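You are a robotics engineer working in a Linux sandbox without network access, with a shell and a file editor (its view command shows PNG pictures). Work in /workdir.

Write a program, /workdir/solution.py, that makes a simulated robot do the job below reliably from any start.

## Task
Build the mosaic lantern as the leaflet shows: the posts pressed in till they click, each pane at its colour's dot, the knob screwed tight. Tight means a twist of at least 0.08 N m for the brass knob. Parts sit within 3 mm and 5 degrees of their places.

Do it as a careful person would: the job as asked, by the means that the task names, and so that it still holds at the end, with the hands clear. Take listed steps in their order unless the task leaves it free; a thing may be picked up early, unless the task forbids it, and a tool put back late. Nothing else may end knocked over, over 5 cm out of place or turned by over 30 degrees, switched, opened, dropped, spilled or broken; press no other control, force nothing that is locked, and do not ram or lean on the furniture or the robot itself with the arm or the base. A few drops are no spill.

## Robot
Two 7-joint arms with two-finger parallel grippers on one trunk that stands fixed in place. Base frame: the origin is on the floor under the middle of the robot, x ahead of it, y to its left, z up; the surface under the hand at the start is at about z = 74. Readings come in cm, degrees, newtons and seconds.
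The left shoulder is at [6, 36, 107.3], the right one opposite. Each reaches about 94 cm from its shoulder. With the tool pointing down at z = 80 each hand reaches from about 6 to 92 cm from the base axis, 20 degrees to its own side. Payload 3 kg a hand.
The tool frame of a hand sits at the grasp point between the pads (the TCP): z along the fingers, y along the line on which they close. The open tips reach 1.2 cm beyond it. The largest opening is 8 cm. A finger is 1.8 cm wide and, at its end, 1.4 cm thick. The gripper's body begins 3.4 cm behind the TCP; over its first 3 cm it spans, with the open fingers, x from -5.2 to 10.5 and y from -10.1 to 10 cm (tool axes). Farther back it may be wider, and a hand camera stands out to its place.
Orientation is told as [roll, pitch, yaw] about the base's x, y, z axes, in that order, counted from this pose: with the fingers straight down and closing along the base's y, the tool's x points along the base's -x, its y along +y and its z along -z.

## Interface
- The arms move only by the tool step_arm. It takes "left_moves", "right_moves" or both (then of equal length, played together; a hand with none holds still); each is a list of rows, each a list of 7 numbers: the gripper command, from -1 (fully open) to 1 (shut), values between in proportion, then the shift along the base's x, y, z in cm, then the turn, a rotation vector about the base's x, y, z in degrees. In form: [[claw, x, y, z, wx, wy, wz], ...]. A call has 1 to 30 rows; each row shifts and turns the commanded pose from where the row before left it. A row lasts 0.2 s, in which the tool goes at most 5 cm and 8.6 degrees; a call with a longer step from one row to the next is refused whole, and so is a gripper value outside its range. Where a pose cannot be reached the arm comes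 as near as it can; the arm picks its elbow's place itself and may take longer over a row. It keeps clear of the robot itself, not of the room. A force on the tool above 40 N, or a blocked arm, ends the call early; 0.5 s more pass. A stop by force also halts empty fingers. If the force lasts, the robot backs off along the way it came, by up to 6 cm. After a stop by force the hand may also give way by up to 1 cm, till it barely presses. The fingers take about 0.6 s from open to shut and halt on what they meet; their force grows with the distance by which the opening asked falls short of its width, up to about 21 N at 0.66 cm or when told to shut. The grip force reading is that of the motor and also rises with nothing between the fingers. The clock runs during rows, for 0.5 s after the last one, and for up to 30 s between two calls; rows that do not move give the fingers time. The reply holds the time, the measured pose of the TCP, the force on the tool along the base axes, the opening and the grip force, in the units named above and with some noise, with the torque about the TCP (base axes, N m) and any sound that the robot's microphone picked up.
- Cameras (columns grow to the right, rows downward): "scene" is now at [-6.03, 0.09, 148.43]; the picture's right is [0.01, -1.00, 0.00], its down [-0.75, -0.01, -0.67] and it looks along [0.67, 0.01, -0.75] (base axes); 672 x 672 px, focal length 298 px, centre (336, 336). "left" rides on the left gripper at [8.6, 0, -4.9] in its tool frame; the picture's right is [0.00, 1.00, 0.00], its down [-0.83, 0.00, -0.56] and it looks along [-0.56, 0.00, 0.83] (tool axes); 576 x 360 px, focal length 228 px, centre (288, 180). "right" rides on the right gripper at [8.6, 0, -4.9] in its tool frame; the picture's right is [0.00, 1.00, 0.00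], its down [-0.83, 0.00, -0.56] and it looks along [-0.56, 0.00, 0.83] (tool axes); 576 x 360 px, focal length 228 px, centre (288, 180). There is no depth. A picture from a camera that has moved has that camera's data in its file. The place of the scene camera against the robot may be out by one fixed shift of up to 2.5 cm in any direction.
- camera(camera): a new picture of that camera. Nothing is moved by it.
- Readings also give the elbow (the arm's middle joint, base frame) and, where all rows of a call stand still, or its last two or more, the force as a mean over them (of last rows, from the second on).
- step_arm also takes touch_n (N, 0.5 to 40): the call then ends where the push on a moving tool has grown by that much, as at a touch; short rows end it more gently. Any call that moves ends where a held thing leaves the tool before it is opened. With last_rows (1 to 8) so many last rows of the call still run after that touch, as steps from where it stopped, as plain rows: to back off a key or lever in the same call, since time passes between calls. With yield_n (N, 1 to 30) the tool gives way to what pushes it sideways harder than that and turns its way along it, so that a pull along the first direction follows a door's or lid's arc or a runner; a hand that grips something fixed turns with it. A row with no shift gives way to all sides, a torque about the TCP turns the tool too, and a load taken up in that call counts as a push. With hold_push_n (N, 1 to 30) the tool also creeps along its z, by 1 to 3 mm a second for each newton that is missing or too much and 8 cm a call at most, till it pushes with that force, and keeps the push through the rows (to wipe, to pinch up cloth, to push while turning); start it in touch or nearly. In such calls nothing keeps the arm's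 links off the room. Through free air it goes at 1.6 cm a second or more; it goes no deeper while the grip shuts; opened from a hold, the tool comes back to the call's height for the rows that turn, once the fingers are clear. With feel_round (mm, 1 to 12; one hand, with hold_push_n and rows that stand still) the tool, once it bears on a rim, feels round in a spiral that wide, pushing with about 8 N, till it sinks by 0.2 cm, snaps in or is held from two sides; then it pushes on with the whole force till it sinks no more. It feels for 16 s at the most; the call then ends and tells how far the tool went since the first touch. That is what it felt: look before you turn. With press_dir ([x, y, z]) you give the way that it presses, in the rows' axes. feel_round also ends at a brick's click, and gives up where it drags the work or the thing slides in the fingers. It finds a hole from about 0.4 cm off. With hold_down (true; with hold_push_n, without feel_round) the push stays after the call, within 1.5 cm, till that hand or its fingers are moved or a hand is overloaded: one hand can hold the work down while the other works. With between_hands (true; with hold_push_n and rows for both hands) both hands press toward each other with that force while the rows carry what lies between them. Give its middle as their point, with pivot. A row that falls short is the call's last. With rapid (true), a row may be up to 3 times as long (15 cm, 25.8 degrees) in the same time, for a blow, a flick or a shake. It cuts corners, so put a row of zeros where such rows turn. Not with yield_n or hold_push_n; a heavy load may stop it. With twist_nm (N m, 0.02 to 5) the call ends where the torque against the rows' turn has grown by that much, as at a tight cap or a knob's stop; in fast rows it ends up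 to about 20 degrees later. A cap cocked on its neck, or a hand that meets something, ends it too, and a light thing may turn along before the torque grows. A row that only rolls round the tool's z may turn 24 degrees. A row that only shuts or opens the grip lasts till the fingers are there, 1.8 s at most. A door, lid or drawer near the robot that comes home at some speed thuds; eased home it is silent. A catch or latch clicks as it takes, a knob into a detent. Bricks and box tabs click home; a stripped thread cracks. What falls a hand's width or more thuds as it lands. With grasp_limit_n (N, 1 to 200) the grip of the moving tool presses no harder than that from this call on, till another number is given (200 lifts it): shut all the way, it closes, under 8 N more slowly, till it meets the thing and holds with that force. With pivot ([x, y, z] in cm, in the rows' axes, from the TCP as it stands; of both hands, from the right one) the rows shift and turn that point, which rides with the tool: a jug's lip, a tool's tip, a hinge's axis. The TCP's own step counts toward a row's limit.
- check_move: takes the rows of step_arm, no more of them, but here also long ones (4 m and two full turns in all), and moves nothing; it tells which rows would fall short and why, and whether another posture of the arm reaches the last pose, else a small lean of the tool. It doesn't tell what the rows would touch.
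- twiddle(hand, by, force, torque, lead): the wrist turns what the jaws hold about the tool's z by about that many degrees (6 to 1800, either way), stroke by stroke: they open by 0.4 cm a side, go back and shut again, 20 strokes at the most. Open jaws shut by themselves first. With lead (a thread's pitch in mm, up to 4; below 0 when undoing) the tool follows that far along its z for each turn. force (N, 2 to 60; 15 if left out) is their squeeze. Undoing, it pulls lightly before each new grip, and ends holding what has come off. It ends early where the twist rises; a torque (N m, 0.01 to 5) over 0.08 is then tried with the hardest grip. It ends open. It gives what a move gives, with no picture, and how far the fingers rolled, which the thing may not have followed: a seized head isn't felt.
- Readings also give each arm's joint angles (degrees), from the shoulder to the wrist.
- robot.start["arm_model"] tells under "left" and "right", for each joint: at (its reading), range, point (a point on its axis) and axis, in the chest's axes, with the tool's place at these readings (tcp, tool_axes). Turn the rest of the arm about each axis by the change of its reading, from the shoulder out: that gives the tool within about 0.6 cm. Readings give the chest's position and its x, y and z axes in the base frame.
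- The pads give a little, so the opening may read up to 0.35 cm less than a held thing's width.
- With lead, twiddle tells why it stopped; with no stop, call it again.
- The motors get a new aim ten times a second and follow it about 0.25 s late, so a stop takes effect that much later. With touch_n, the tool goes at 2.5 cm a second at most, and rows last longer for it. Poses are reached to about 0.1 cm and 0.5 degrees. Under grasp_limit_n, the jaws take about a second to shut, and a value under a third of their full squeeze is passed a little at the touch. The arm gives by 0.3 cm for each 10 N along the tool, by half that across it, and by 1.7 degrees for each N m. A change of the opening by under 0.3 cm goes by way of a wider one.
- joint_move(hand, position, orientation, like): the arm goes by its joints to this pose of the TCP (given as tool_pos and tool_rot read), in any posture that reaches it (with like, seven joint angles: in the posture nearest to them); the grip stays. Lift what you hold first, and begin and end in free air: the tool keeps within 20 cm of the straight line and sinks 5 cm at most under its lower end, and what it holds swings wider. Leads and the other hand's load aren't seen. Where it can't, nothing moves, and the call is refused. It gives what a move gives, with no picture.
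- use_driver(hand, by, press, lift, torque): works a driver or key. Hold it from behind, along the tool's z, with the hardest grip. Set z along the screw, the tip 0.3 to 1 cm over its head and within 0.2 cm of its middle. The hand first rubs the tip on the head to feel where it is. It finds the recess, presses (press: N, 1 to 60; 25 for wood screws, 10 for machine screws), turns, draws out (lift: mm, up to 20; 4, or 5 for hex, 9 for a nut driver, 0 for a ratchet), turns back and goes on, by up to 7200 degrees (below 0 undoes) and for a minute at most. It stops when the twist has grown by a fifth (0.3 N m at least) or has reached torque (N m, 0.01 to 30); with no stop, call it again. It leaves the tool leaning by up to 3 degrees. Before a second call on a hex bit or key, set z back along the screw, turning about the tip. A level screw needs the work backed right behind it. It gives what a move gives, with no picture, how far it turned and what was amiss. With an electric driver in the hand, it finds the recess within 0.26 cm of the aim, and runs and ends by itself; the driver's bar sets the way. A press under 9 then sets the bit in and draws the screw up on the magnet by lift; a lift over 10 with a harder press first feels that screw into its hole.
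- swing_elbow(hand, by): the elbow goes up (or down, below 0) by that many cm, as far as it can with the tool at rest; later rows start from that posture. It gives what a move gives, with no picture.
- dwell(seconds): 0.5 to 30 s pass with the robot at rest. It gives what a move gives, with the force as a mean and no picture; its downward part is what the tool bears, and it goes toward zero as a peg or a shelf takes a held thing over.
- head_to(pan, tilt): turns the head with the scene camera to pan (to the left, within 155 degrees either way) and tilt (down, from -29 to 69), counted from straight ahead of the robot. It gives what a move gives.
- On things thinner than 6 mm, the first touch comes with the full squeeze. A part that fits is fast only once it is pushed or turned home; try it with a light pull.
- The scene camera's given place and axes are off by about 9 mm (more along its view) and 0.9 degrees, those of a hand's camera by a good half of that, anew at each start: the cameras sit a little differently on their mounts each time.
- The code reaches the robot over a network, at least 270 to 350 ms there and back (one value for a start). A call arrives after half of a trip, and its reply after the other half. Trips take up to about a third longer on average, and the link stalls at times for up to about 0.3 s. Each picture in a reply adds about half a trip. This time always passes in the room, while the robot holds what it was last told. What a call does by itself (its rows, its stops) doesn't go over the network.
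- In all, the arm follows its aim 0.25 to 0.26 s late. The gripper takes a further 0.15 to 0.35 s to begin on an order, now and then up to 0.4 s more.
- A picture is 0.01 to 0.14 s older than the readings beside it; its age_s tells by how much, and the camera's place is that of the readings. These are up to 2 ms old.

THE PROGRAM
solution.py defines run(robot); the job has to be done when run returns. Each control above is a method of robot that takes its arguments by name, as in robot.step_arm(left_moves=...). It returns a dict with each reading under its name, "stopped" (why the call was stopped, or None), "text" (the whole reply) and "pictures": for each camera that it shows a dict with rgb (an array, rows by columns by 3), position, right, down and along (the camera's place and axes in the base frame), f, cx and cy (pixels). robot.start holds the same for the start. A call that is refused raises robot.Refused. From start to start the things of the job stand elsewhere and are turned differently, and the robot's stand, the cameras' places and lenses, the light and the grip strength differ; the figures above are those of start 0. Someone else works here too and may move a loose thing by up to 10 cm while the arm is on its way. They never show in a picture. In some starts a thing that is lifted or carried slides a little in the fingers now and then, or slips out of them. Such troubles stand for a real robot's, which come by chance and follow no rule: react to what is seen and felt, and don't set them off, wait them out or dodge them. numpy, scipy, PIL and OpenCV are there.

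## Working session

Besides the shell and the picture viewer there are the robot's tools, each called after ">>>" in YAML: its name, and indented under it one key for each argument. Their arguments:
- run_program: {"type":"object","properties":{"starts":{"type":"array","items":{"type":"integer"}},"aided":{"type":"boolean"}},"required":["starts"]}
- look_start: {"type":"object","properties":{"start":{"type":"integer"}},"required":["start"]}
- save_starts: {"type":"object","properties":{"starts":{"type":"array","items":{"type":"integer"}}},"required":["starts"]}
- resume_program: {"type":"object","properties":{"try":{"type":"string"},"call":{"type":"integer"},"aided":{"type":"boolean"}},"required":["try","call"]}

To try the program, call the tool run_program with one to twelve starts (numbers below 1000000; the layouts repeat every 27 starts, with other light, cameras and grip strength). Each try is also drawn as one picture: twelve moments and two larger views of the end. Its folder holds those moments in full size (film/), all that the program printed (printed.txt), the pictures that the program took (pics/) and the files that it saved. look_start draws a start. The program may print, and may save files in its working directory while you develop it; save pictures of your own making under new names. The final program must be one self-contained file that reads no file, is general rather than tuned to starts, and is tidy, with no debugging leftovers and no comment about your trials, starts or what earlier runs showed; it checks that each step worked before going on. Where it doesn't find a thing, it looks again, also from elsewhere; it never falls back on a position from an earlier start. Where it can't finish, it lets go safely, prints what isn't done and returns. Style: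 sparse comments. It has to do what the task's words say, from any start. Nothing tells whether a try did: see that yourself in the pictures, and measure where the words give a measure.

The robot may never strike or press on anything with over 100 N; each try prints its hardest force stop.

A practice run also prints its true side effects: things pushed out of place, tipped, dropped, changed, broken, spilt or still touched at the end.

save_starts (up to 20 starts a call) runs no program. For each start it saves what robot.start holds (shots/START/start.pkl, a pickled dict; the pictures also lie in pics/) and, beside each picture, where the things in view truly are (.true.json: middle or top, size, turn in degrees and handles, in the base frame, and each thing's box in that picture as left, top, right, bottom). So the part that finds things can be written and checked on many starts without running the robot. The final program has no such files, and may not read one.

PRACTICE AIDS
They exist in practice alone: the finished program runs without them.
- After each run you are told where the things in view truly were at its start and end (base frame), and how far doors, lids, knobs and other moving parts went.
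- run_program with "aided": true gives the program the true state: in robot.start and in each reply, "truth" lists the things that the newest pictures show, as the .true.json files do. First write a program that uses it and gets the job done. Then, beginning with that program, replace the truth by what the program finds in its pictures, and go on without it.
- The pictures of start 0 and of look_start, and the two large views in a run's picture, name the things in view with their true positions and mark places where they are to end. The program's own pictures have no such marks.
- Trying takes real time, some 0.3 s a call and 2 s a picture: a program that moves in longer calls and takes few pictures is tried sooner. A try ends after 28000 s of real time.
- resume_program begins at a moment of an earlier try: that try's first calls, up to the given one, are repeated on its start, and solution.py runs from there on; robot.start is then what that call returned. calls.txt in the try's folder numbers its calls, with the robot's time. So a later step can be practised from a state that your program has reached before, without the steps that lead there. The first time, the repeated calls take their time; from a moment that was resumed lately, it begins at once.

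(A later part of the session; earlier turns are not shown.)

View /workdir/pics/a.png

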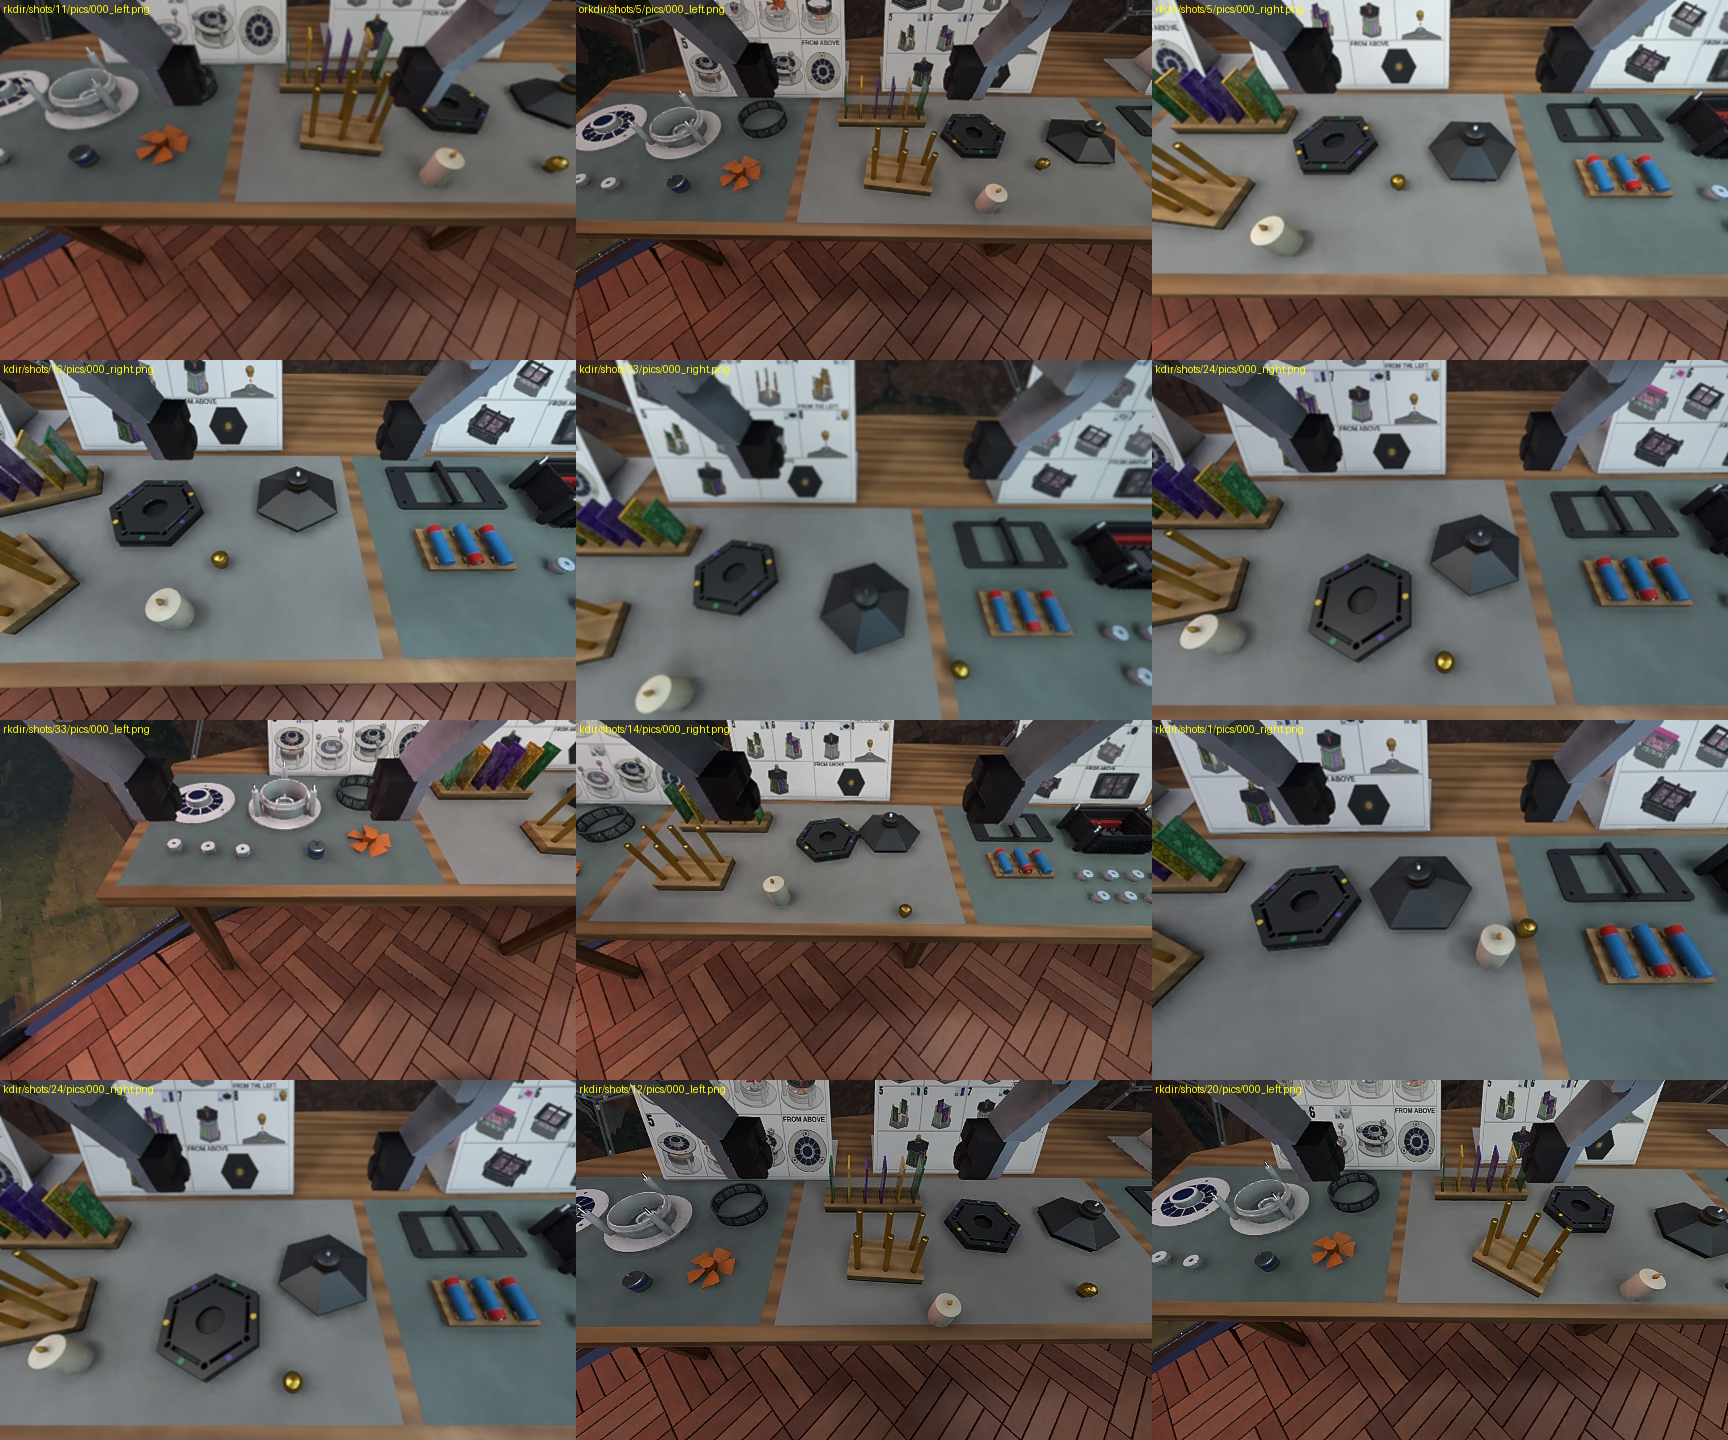

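```bash
cd /workdir; ls; ls dev runs; cat dev/lib0.py; cat dev/vis0.py; cat dev/exp_common.py
```

```text
dev
lay.py
pics
runs
shots
solution.py
start0
dev:
ba0.py
ba1.py
cal0r.npy
exp_common.py
lib0.py
mont.py
pk.py
vis0.py

runs:
002_start1
004_start0
005_start0
006_start0
007_start0
008_start0
009_start0
010_start0
011_start0
012_start0
import numpy as np, pickle
from scipy.spatial.transform import Rotation as Rot
def ori(r,p,y): return Rot.from_euler('xyz',[r,p,y],degrees=True)
def lean(yaw,tilt): return ori(0,0,yaw)*ori(0,-tilt,0)
class Bot:
    def __init__(s,robot):
        s.r=robot; s.last=robot.start; s.n=0
        s.claw={h:(-1 if s.last[h+'_width']>7.5 else 1) for h in('left','right')}
        if "left_tool_pos" not in s.last: s.last=robot.dwell(seconds=0.5)
        s.cmd={h:s.pose(h) for h in("left","right")}
    def pose(s,h): return np.array(s.last[h+'_tool_pos']),ori(*s.last[h+'_tool_rot'])
    def err(s,h,p=None,R=None):
        a,b=s.pose(h); p=s.cmd[h][0] if p is None else p; R=s.cmd[h][1] if R is None else R
        return a-p,(b*R.inv()).as_rotvec(degrees=True)
    def rep(s,h,tag=''):
        e,w=s.err(h); L=s.last
        extra=[l for l in L['text'].split('\n') if not l.startswith(('stops so','t:','left_','right_','chest','head','left joints','right joints'))]
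        print(h[0],tag,'t',L['t'],'p',L[h+'_tool_pos'],'e',e.round(2),w.round(1),'F',L[h+'_wrist_force'],'w',L[h+'_width'],L[h+'_grasp_force'],'j4',L[h+'_joint angles'][3],*extra)
    def go(s,h,p=None,R=None,step=4.,claw=None,wait=0,tag='',**k):
        p0,Ra=s.cmd[h]
        if claw is not None: s.claw[h]=claw
        d=np.zeros(3) if p is None else np.array(p)-p0
        w=np.zeros(3) if R is None else (R*Ra.inv()).as_rotvec(degrees=True)
        n=int(max(1,np.ceil(np.linalg.norm(d)/step),np.ceil(np.linalg.norm(w)/8)))
        rows=[[s.claw[h],*(d/n),*(w/n)]]*n+[[s.claw[h],0,0,0,0,0,0]]*wait
        s.cmd[h]=(p0+d,Rot.from_rotvec(w,degrees=True)*Ra)
        for i in range(0,len(rows),30):
            s.last=s.r.step_arm(**{h+'_moves':[list(map(float,r)) for r in rows[i:i+30]]},**k)
            if s.last['stopped']: break
        s.rep(h,tag)
        if s.last['stopped']: s.cmd[h]=s.pose(h)
        return s.last
    def by(s,h,d,**k): return s.go(h,s.cmd[h][0]+d,**k)
    def fine(s,h,p,R,n=2):
        s.go(h,p,R)
        for i in range(n):
            e,w=s.err(h,np.array(p),R)
            if np.abs(e).max()<0.03 and np.abs(w).max()<0.15: break
            s.go(h,s.cmd[h][0]-e,Rot.from_rotvec(-w,degrees=True)*s.cmd[h][1],tag='fine')
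    def width(s,h,w,**k): return s.go(h,claw=float(np.clip(1-w/4,-1,1)),tag='grip',**k)
    def pic(s,h,name=None):
        r=s.r.camera(camera=h); p=r['pictures'][h]
        s.n+=1
        pickle.dump(dict(pic=p,hand=h,truth=r.get('truth'),read={k:v for k,v in s.last.items() if k not in('pictures','truth')}),open(f'p{s.n:02d}_{name}.pkl','wb'))
        return p
import numpy as np, cv2, pickle, glob, json
from scipy.spatial.transform import Rotation as Rot
from scipy.optimize import least_squares
from PIL import Image
class Cam:
    def __init__(s,p,cal=None):
        s.rgb=p['rgb']; s.f=p['f']; s.c=np.array([p['cx'],p['cy']])
        s.p0=np.array(p['position'],float); A=np.array([p['right'],p['down'],p['along']],float).T
        u,_,vt=np.linalg.svd(A); s.R0=u@vt; s.set(np.zeros(6) if cal is None else cal)
    def set(s,cal):
        s.p=s.p0+s.R0@cal[:3]; s.R=s.R0@Rot.from_rotvec(cal[3:6],degrees=True).as_matrix(); s.k=cal[6:] 
        return s
    def proj(s,P):
        q=(np.asarray(P,float)-s.p)@s.R; n=q[...,:2]/q[...,2:]
        if len(s.k): n=n*(1+s.k[0]+s.k[1]*(n**2).sum(-1,keepdims=True))
        return n*s.f+s.c-0.5
    def ray(s,uv):
        uv=np.asarray(uv,float); n=(uv+0.5-s.c)/s.f
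        return np.concatenate([n,np.ones_like(n[...,:1])],-1)@s.R.T
    def onz(s,uv,z):
        d=s.ray(uv); return s.p+d*((z-s.p[2])/d[...,2:])
    def ortho(s,c,z,half,res):
        g=np.arange(-half,half+1e-6,res); X,Y=np.meshgrid(c[0]-g,c[1]-g,indexing='ij')
        uv=s.proj(np.stack([X,Y,np.full_like(X,z)],-1)).astype(np.float32)
        return cv2.remap(s.rgb,uv[...,0],uv[...,1],cv2.INTER_CUBIC),X,Y
def load(f): return pickle.load(open(f,'rb'))
def loadpng(f):
    p=json.load(open(f[:-4]+'.json')); p['rgb']=np.array(Image.open(f).convert('RGB')); return p
def dots(c,ctr):
    im,X,Y=c.ortho(ctr,75.72,8.5,0.04); im=im.astype(float); out=[]
    ch=im.max(2)-im.min(2)
    n,lab,st,ce=cv2.connectedComponentsWithStats((ch>25).astype(np.uint8))
    for k in range(1,n):
        a=st[k,4]*0.04**2
        if not 0.35<a<1.0: continue
        m=cv2.dilate((lab==k).astype(np.uint8),np.ones((7,7)))>0
        pk=np.percentile(ch[lab==k],80); w=np.clip((ch/pk-0.3)/0.4,0,1)*m
        P=np.array([(X*w).sum()/w.sum(),(Y*w).sum()/w.sum(),75.72])
        d=P[:2]-ctr; r=np.hypot(*d)
        if 5<r<7.2 and w.sum()*0.0016>0.38: out.append(P)
    return out
def fitbase(c,ctr,yaw):
    P=np.array(dots(c,np.array(ctr)))[:,:2]; d=P-ctr
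    j=np.round((np.degrees(np.arctan2(d[:,1],d[:,0]))-yaw)/60)
    f=lambda x:(x[:2]+6.045*np.c_[np.cos(np.radians(x[2]+60*j)),np.sin(np.radians(x[2]+60*j))]-P).ravel()
    r=least_squares(f,np.r_[ctr,yaw],loss='soft_l1',f_scale=0.03); print('base',len(P),r.x.round(3),np.abs(r.fun).max().round(3))
    return r.x
CALR=np.array([0.203,0.203,0.222,0.4,-0.413,-0.155])
def u(a): return np.array([np.cos(np.radians(a)),np.sin(np.radians(a))])
```

```bash
cd /workdir; cat dev/ba1.py; cat lay.py; cat dev/pk.py dev/mont.py
```

```text
import sys; sys.path.insert(0,'dev')
from vis0 import *
np.set_printoptions(suppress=True,linewidth=200)
def dots(c,ctr,yaw):
    im,X,Y=c.ortho(ctr,75.8,8.5,0.04); im=im.astype(float); out=[]
    ch=im.max(2)-im.min(2)
    n,lab,st,ce=cv2.connectedComponentsWithStats((ch>25).astype(np.uint8))
    for k in range(1,n):
        a=st[k,4]*0.04**2
        if not 0.4<a<1.3: continue
        m=cv2.dilate((lab==k).astype(np.uint8),np.ones((7,7)))>0
        pk=np.percentile(ch[lab==k],80); w=np.clip((ch/pk-0.3)/0.4,0,1)*m
        P=np.array([(X*w).sum()/w.sum(),(Y*w).sum()/w.sum(),75.8])
        d=P[:2]-ctr; r=np.hypot(*d); an=np.degrees(np.arctan2(d[1],d[0]))
        if not 5<r<7.2 or w.sum()*0.0016<0.4: continue
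        out.append((int(round((an-yaw)/60))%6,c.proj(P)))
    return out
def calib(cams,ctr,yaw):
    obs=[(i,j,uv) for i,c in enumerate(cams) for j,uv in dots(c,ctr,yaw)]
    def res(x):
        out=[]
        for c in cams: c.set(x[:6])
        for i,j,uv in obs:
            a=np.radians(x[8]+60*j); out+=list(cams[i].proj([x[6]+x[10]*np.cos(a),x[7]+x[10]*np.sin(a),x[9]])-uv)
        return np.r_[out,x[:3]/0.3*0.1,x[3:6]/0.3*0.1]
    r=least_squares(res,np.r_[np.zeros(6),ctr,yaw,75.8,6.1],loss='soft_l1',f_scale=0.3)
    print(len(obs),r.x.round(3),np.sqrt(np.mean(r.fun**2)))
    print('sd',(np.sqrt(np.diag(np.linalg.inv(r.jac.T@r.jac)))*0.15).round(3))
    return r.x
if __name__=='__main__':
    c1=[Cam(load(f)['pic']) for f in sorted(glob.glob('runs/005_start0/p*cal.pkl'))]
    x=calib(c1,(74,-8.1),-10)
    c2=[Cam(load(f)['pic']) for f in sorted(glob.glob('runs/004_start0/p*.pkl'))[5:12]]
    x=calib(c1+c2,(74,-8.1),-10)
    np.save('dev/cal0r.npy',x)
    c=c2[2]; g=np.arange(-8.5,8.5,0.02); U,V=np.meshgrid(g,g); a=np.radians(x[8])
    acc=[]
    for c in (c2[2],c1[4],c2[1]):
        P=np.stack([x[6]+U*np.cos(a)-V*np.sin(a),x[7]+U*np.sin(a)+V*np.cos(a),0*U+x[9]],-1)
        uv=c.proj(P).astype(np.float32); acc.append(cv2.remap(c.rgb,uv[...,0],uv[...,1],cv2.INTER_CUBIC))
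    im=(np.clip(acc[0]/130.,0,1)**0.7*255).astype(np.uint8)
    for k in range(-8,9):
        p=int((k+8.5)/0.02); cv2.line(im,(p,420),(p,430),(255,0,0)); cv2.line(im,(420,p),(430,p),(255,0,0))
    Image.fromarray(im).save('pics/a.png')
    gr=acc[0].mean(2)
    print('along x',[(round(g[i],2),int(gr[425,i])) for i in range(40,215,4)])
    print('along y',[(round(g[i],2),int(gr[i,425])) for i in range(15,200,4)])
import json,pickle,glob,numpy as np
for s in range(40):
    T={}
    for c in ['scene','left','right']:
        for t in json.load(open(f'shots/{s}/pics/000_{c}.true.json'))['things']:
            T[(t['name'],tuple(t['centre']))]=t
    d=pickle.load(open(f'shots/{s}/start.pkl','rb'))
    print('==',s,d['left_tool_pos'],d['right_tool_pos'],d['head pan, tilt'], [round(d['pictures'][c]['f']) for c in d['pictures']])
    for n in sorted(set(k[0] for k in T)):
        L=[t for k,t in T.items() if k[0]==n]
        if 'post' in n:
            print('  ',n,len(L),np.mean([t['centre'] for t in L],0).round(1),L[0]['size'],L[0]['yaw'])
        elif 'pane' in n:
            print('  ',n,[t['centre'][:2] for t in L],L[0]['size'],L[0]['yaw'],[t['tilt'] for t in L])
        else: print('  ',n,[(t['centre'],t['size'],t['yaw']) for t in L])
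import sys,pickle,glob
from PIL import Image, ImageDraw
out,cols,sc=sys.argv[1],int(sys.argv[2]),float(sys.argv[3]); ims=[]
for f in sys.argv[4:]:
    im=Image.fromarray(pickle.load(open(f,'rb'))['pic']['rgb']).rotate(180); im=im.resize((int(im.width*sc),int(im.height*sc)),Image.LANCZOS)
    ImageDraw.Draw(im).text((3,3),f.split('/')[-1],fill=(255,255,0)); ims.append(im)
w,h=ims[0].size; W=Image.new('RGB',(w*cols,h*((len(ims)+cols-1)//cols)))
for i,im in enumerate(ims): W.paste(im,((i%cols)*w,(i//cols)*h))
W.save(out)
import sys,glob
from PIL import Image, ImageDraw
def mont(files,out,cols=2,scale=1.5,rot=False,crop=None):
    ims=[]
    for f in files:
        im=Image.open(f).convert('RGB')
        if crop: im=im.crop(crop)
        if rot: im=im.rotate(180)
        im=im.resize((int(im.width*scale),int(im.height*scale)),Image.LANCZOS)
        ImageDraw.Draw(im).text((3,3),f[-32:],fill=(255,255,0))
        ims.append(im)
    w=max(i.width for i in ims);h=max(i.height for i in ims)
    W=Image.new('RGB',(w*cols,h*((len(ims)+cols-1)//cols)))
    for i,im in enumerate(ims): W.paste(im,((i%cols)*w,(i//cols)*h))
    W.save(out)
if __name__=='__main__':
    a=sys.argv[1:]
    mont(a[4:],a[0],int(a[1]),float(a[2]),a[3]=='r')
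```

```bash
cd /workdir; python lay.py | head -150; python dev/mont.py pics/a.png 2 1.5 r shots/0/pics/000_left.png shots/0/pics/000_right.png shots/5/pics/000_left.png shots/5/pics/000_right.png
```

```text
== 0 [62.49, 26.09, 101.43] [58.06, -25.21, 107.3] [0.5, 48.3] [298, 228, 228]
   brass knob [([62.4, -15.0, 75.3], [2.5, 2.5, 2.7], 48.0)]
   brass post 6 [68.7 19.3 79.8] [1.1, 1.1, 10.3] -54.0
   green mosaic pane [[82.9, 24.9], [82.9, 6.9]] [4.4, 0.4, 10.0] 0.0 [2, 2]
   lantern base [([74.0, -8.1, 74.9], [15.6, 13.5, 1.8], -100.0)]
   lantern roof [([79.4, -25.4, 77.2], [15.8, 13.7, 6.5], -90.0)]
   pillar candle [([64.9, -31.8, 77.3], [3.8, 3.8, 6.6], 14.0)]
   purple mosaic pane [[82.9, 17.7], [82.9, 14.1]] [4.4, 0.4, 10.0] 0.0 [2, 2]
   yellow mosaic pane [[82.9, 21.3], [82.9, 10.5]] [4.4, 0.4, 10.0] 0.0 [2, 2]
== 1 [61.18, 27.31, 101.52] [66.68, -20.9, 98.07] [-5.7, 33.5] [310, 228, 228]
   brass knob [([72.4, -32.9, 75.3], [2.5, 2.5, 2.7], 115.0)]
   brass post 6 [68.  17.5 79.8] [1.1, 1.1, 10.3] -113.0
   green mosaic pane [[82.9, 32.0], [82.9, 14.0]] [4.4, 0.4, 10.0] 0.0 [2, 2]
   lantern base [([76.9, -1.7, 74.9], [15.6, 13.5, 1.8], -84.0)]
   lantern roof [([79.4, -18.4, 77.2], [15.8, 13.7, 6.5], -90.0)]
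   pillar candle [([69.2, -27.8, 77.3], [3.8, 3.8, 6.6], 46.0)]
   purple mosaic pane [[82.9, 24.8], [82.9, 21.2]] [4.4, 0.4, 10.0] 0.0 [2, 2]
   yellow mosaic pane [[82.9, 28.4], [82.9, 17.6]] [4.4, 0.4, 10.0] 0.0 [2, 2]
== 2 [59.33, 28.17, 104.13] [56.02, -20.01, 106.81] [1.5, 37.0] [294, 228, 228]
   brass knob [([60.7, -19.2, 75.3], [2.5, 2.5, 2.7], 28.0)]
   brass post 6 [65.3 24.6 79.8] [1.1, 1.1, 10.3] -83.0
   green mosaic pane [[82.9, 32.0], [82.9, 14.0]] [4.4, 0.4, 10.0] 0.0 [2, 2]
   lantern base [([75.9, 0.8, 74.9], [15.6, 13.5, 1.8], -91.0)]
   lantern roof [([74.3, -25.9, 77.2], [15.8, 13.7, 6.5], -50.0)]
   pillar candle [([58.8, -12.2, 77.3], [3.8, 3.8, 6.6], 75.0)]
   purple mosaic pane [[82.9, 24.8], [82.9, 21.2]] [4.4, 0.4, 10.0] 0.0 [2, 2]
   yellow mosaic pane [[82.9, 28.4], [82.9, 17.6]] [4.4, 0.4, 10.0] 0.0 [2, 2]
== 3 [33.14, 68.04, 100.4] [52.71, -11.8, 105.13] [5.3, 39.6] [268, 228, 228]
   brass knob [([59.4, -22.6, 75.3], [2.5, 2.5, 2.7], 88.0)]
   brass post 6 [69.4 27.  79.8] [1.1, 1.1, 10.3] -64.0
   green mosaic pane [[82.9, 32.0], [82.9, 14.0]] [4.4, 0.4, 10.0] 0.0 [2, 2]
   lantern base [([76.0, -3.2, 74.9], [15.6, 13.5, 1.8], -83.0)]
   lantern roof [([78.9, -22.8, 77.2], [15.8, 13.7, 6.5], -123.0)]
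   pillar candle [([56.3, -11.3, 77.3], [3.8, 3.8, 6.6], 122.0)]
   purple mosaic pane [[82.9, 24.8], [82.9, 21.2]] [4.4, 0.4, 10.0] 0.0 [2, 2]
   yellow mosaic pane [[82.9, 28.4], [82.9, 17.6]] [4.4, 0.4, 10.0] 0.0 [2, 2]
== 4 [44.5, 26.05, 103.61] [60.49, -12.14, 102.73] [-2.4, 43.9] [320, 228, 228]
   brass knob [([67.8, -14.0, 75.3], [2.5, 2.5, 2.7], -126.0)]
   brass post 6 [67.1 25.4 79.8] [1.1, 1.1, 10.3] -92.0
   green mosaic pane [[82.9, 32.0], [82.9, 14.0]] [4.4, 0.4, 10.0] 0.0 [2, 2]
   lantern base [([76.9, 2.0, 74.9], [15.6, 13.5, 1.8], -75.0)]
   lantern roof [([73.2, -26.1, 77.2], [15.8, 13.7, 6.5], -145.0)]
   pillar candle [([63.0, -9.1, 77.3], [3.8, 3.8, 6.6], 34.0)]
   purple mosaic pane [[82.9, 24.8], [82.9, 21.2]] [4.4, 0.4, 10.0] 0.0 [2, 2]
   yellow mosaic pane [[82.9, 28.4], [82.9, 17.6]] [4.4, 0.4, 10.0] 0.0 [2, 2]
== 5 [46.34, 27.56, 108.37] [55.59, -17.65, 101.34] [-5.3, 42.1] [327, 228, 228]
   brass knob [([67.5, -10.9, 75.3], [2.5, 2.5, 2.7], 94.0)]
   brass post 6 [64.8 20.3 79.8] [1.1, 1.1, 10.3] -97.0
   green mosaic pane [[82.9, 32.0], [82.9, 14.0]] [4.4, 0.4, 10.0] 0.0 [2, 2]
   lantern base [([76.4, 1.6, 74.9], [15.6, 13.5, 1.8], -90.0)]
   lantern roof [([75.1, -23.3, 77.2], [15.8, 13.7, 6.5], -92.0)]
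   pillar candle [([58.0, 3.7, 77.3], [3.8, 3.8, 6.6], -54.0)]
   purple mosaic pane [[82.9, 24.8], [82.9, 21.2]] [4.4, 0.4, 10.0] 0.0 [2, 2]
   yellow mosaic pane [[82.9, 28.4], [82.9, 17.6]] [4.4, 0.4, 10.0] 0.0 [2, 2]
== 6 [50.64, 21.36, 99.26] [60.49, -22.33, 105.08] [-4.2, 48.0] [265, 228, 228]
   brass knob [([56.9, -31.9, 75.3], [2.5, 2.5, 2.7], 56.0)]
   brass post 6 [65.   7.  79.8] [1.1, 1.1, 10.3] -95.0
   green mosaic pane [[82.9, 24.9], [82.9, 6.9]] [4.4, 0.4, 10.0] 0.0 [2, 2]
   lantern base [([77.1, -10.1, 74.9], [15.6, 13.5, 1.8], -97.0)]
   lantern roof [([79.4, -25.4, 77.2], [15.8, 13.7, 6.5], -90.0)]
   pillar candle [([58.0, -16.5, 77.3], [3.8, 3.8, 6.6], 155.0)]
   purple mosaic pane [[82.9, 17.7], [82.9, 14.1]] [4.4, 0.4, 10.0] 0.0 [2, 2]
   yellow mosaic pane [[82.9, 21.3], [82.9, 10.5]] [4.4, 0.4, 10.0] 0.0 [2, 2]
== 7 [51.2, 26.68, 101.45] [56.99, -19.05, 107.78] [2.0, 47.6] [314, 228, 228]
   brass knob [([57.3, -31.9, 75.3], [2.5, 2.5, 2.7], -56.0)]
   brass post 6 [66.4 14.3 79.8] [1.1, 1.1, 10.3] -85.0
   green mosaic pane [[82.9, 24.9], [82.9, 6.9]] [4.4, 0.4, 10.0] 0.0 [2, 2]
   lantern base [([76.4, -5.4, 74.9], [15.6, 13.5, 1.8], -90.0)]
   lantern roof [([79.9, -27.4, 77.2], [15.8, 13.7, 6.5], -87.0)]
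   pillar candle [([59.2, -14.6, 77.3], [3.8, 3.8, 6.6], 130.0)]
   purple mosaic pane [[82.9, 17.7], [82.9, 14.1]] [4.4, 0.4, 10.0] 0.0 [2, 2]
   yellow mosaic pane [[82.9, 21.3], [82.9, 10.5]] [4.4, 0.4, 10.0] 0.0 [2, 2]
== 8 [61.18, 30.43, 98.1] [50.59, -23.71, 104.33] [4.6, 47.5] [317, 228, 228]
   brass knob [([60.4, -19.1, 75.3], [2.5, 2.5, 2.7], 109.0)]
   brass post 6 [67.2 18.6 79.8] [1.1, 1.1, 10.3] -87.0
   green mosaic pane [[82.9, 24.9], [82.9, 6.9]] [4.4, 0.4, 10.0] 0.0 [2, 2]
   lantern base [([72.9, -8.6, 74.9], [15.6, 13.5, 1.8], -93.0)]
   lantern roof [([79.4, -25.4, 77.2], [15.8, 13.7, 6.5], -90.0)]
   pillar candle [([59.5, -27.5, 77.3], [3.8, 3.8, 6.6], -118.0)]
   purple mosaic pane [[82.9, 17.7], [82.9, 14.1]] [4.4, 0.4, 10.0] 0.0 [2, 2]
   yellow mosaic pane [[82.9, 21.3], [82.9, 10.5]] [4.4, 0.4, 10.0] 0.0 [2, 2]
== 9 [63.74, 26.87, 106.2] [57.19, -14.98, 97.97] [-7.6, 47.9] [338, 228, 228]
   brass knob [([60.9, -11.0, 75.3], [2.5, 2.5, 2.7], 155.0)]
   brass post 6 [66.6 13.7 79.8] [1.1, 1.1, 10.3] -85.0
   green mosaic pane [[82.9, 24.9], [82.9, 6.9]] [4.4, 0.4, 10.0] 0.0 [2, 2]
   lantern base [([75.7, -5.1, 74.9], [15.6, 13.5, 1.8], -93.0)]
   lantern roof [([73.1, -29.9, 77.2], [15.8, 13.7, 6.5], -97.0)]
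   pillar candle [([65.1, -14.5, 77.3], [3.8, 3.8, 6.6], 38.0)]
   purple mosaic pane [[82.9, 17.7], [82.9, 14.1]] [4.4, 0.4, 10.0] 0.0 [2, 2]
   yellow mosaic pane [[82.9, 21.3], [82.9, 10.5]] [4.4, 0.4, 10.0] 0.0 [2, 2]
== 10 [47.0, 36.64, 103.03] [62.88, -16.11, 97.96] [4.8, 43.9] [330, 228, 228]
   brass knob [([57.6, -17.4, 75.3], [2.5, 2.5, 2.7], 54.0)]
   brass post 6 [66.6 31.4 79.8] [1.1, 1.1, 10.3] -97.0
   green mosaic pane [[82.9, 39.0], [82.9, 21.0]] [4.4, 0.4, 10.0] 0.0 [2, 2]
   lantern base [([76.0, 4.0, 74.9], [15.6, 13.5, 1.8], -90.0)]
   lantern roof [([79.4, -11.3, 77.2], [15.8, 13.7, 6.5], -90.0)]
   pillar candle [([58.4, -6.4, 77.3], [3.8, 3.8, 6.6], 135.0)]
   purple mosaic pane [[82.9, 31.8], [82.9, 28.2]] [4.4, 0.4, 10.0] 0.0 [2, 2]
   yellow mosaic pane [[82.9, 35.4], [82.9, 24.6]] [4.4, 0.4, 10.0] 0.0 [2, 2]
== 11 [46.21, 24.9, 98.5] [56.75, -21.49, 102.04] [-5.5, 41.5] [305, 228, 228]
   brass knob [([60.0, -17.1, 75.3], [2.5, 2.5, 2.7], 172.0)]
   brass post 6 [67.4 15.9 79.8] [1.1, 1.1, 10.3] -98.0
   green mosaic pane [[82.9, 24.9], [82.9, 6.9]] [4.4, 0.4, 10.0] 0.0 [2, 2]
   lantern base [([74.7, -5.9, 74.9], [15.6, 13.5, 1.8], -97.0)]
   lantern roof [([76.6, -28.2, 77.2], [15.8, 13.7, 6.5], -70.0)]
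   pillar candle [([58.2, 2.5, 77.3], [3.8, 3.8, 6.6], 58.0)]
   purple mosaic pane [[82.9, 17.7], [82.9, 14.1]] [4.4, 0.4, 10.0] 0.0 [2, 2]
   yellow mosaic pane [[82.9, 21.3], [82.9, 10.5]] [4.4, 0.4, 10.0] 0.0 [2, 2]
== 12 [50.51, 18.72, 105.71] [49.75, -23.15, 101.01] [6.9, 40.0] [272, 228, 228]
   brass knob [([59.3, -20.3, 75.3], [2.5, 2.5, 2.7], -115.0)]
   brass post 6 [65.9 14.3 79.8] [1.1, 1.1, 10.3] -94.0
   green mosaic pane [[82.9, 24.9], [82.9, 6.9]] [4.4, 0.4, 10.0] 0.0 [2, 2]
   lantern base [([75.2, -6.9, 74.9], [15.6, 13.5, 1.8], -98.0)]
   lantern roof [([75.8, -27.8, 77.2], [15.8, 13.7, 6.5], -64.0)]
   pillar candle [([55.3, 5.9, 77.3], [3.8, 3.8, 6.6], 168.0)]
   purple mosaic pane [[82.9, 17.7], [82.9, 14.1]] [4.4, 0.4, 10.0] 0.0 [2, 2]
   yellow mosaic pane [[82.9, 21.3], [82.9, 10.5]] [4.4, 0.4, 10.0] 0.0 [2, 2]
== 13 [49.34, 32.0, 104.68] [65.97, -14.7, 99.49] [-3.0, 46.7] [325, 228, 228]
   brass knob [([57.4, -22.3, 75.3], [2.5, 2.5, 2.7], -7.0)]
   brass post 6 [65.1 22.2 79.8] [1.1, 1.1, 10.3] -89.0
   green mosaic pane [[82.9, 32.0], [82.9, 14.0]] [4.4, 0.4, 10.0] 0.0 [2, 2]
   lantern base [([76.7, -0.8, 74.9], [15.6, 13.5, 1.8], -92.0)]
   lantern roof [([79.4, -18.4, 77.2], [15.8, 13.7, 6.5], -90.0)]
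   pillar candle [([60.9, -6.6, 77.3], [3.8, 3.8, 6.6], 11.0)]
   purple mosaic pane [[82.9, 24.8], [82.9, 21.2]] [4.4, 0.4, 10.0] 0.0 [2, 2]
   yellow mosaic pane [[82.9, 28.4], [82.9, 17.6]] [4.4, 0.4, 10.0] 0.0 [2, 2]
== 14 [55.49, 41.82, 102.43] [40.8, -4.64, 108.22] [8.8, 47.0] [305, 228, 228]
   brass knob [([56.0, -12.9, 75.3], [2.5, 2.5, 2.7], -170.0)]
   brass post 6 [65.5 30.9 79.8] [1.1, 1.1, 10.3] -90.0
   green mosaic pane [[82.9, 39.0], [82.9, 21.0]] [4.4, 0.4, 10.0] 0.0 [2, 2]
   lantern base [([76.7, 3.7, 74.9], [15.6, 13.5, 1.8], -78.0)]
   lantern roof [([79.4, -11.3, 77.2], [15.8, 13.7, 6.5], -90.0)]
   pillar candle [([59.5, 11.8, 77.3], [3.8, 3.8, 6.6], -44.0)]
   purple mosaic pane [[82.9, 31.8], [82.9, 28.2]] [4.4, 0.4, 10.0] 0.0 [2, 2]
   yellow mosaic pane [[82.9, 35.4], [82.9, 24.6]] [4.4, 0.4, 10.0] 0.0 [2, 2]
== 15 [33.5, 67.73, 100.89] [63.26, -21.64, 100.56] [2.5, 37.4] [260, 228, 228]
   brass knob [([62.1, -23.7, 75.3], [2.5, 2.5, 2.7], -97.0)]
   brass post 6 [67.  22.4 79.8] [1.1, 1.1, 10.3] -52.0
   green mosaic pane [[83.9, 31.9], [83.8, 13.9]] [4.4, 0.4, 10.0] 0.0 [2, 2]
   lantern base [([76.4, -1.5, 74.9], [15.6, 13.5, 1.8], -96.0)]
   lantern roof [([79.4, -18.4, 77.2], [15.8, 13.7, 6.5], -90.0)]
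   pillar candle [([65.8, 8.2, 77.3], [3.8, 3.8, 6.6], 70.0)]
   purple mosaic pane [[83.9, 24.7], [83.9, 21.1]] [4.4, 0.4, 10.0] 0.0 [2, 2]
   yellow mosaic pane [[83.9, 28.3], [83.9, 17.5]] [4.4, 0.4, 10.0] 0.0 [2, 2]
== 16 [56.68, 39.95, 100.66] [59.62, -19.98, 99.53] [0.4, 42.6] [321, 228, 228]
   brass knob [([66.8, -10.6, 75.3], [2.5, 2.5, 2.7], 64.0)]
   brass post 6 [64.2 16.8 79.8] [1.1, 1.1, 10.3] -125.0
   green mosaic pane [[77.3, 33.0], [83.6, 16.2]] [4.4, 0.4, 10.0] 20.0 [2, 2]
   lantern base [([76.4, 1.6, 74.9], [15.6, 13.5, 1.8], -90.0)]
   lantern roof [([79.9, -22.0, 77.2], [15.8, 13.7, 6.5], -121.0)]Traceback (most recent call last):
  File "/workdir/lay.py", line 15, in <module>
    else: print('  ',n,[(t['centre'],t['size'],t['yaw']) for t in L])
          ~~~~~^^^^^^^^^^^^^^^^^^^^^^^^^^^^^^^^^^^^^^^^^^^^^^^^^^^^^^
BrokenPipeError: [Errno 32] Broken pipe
```

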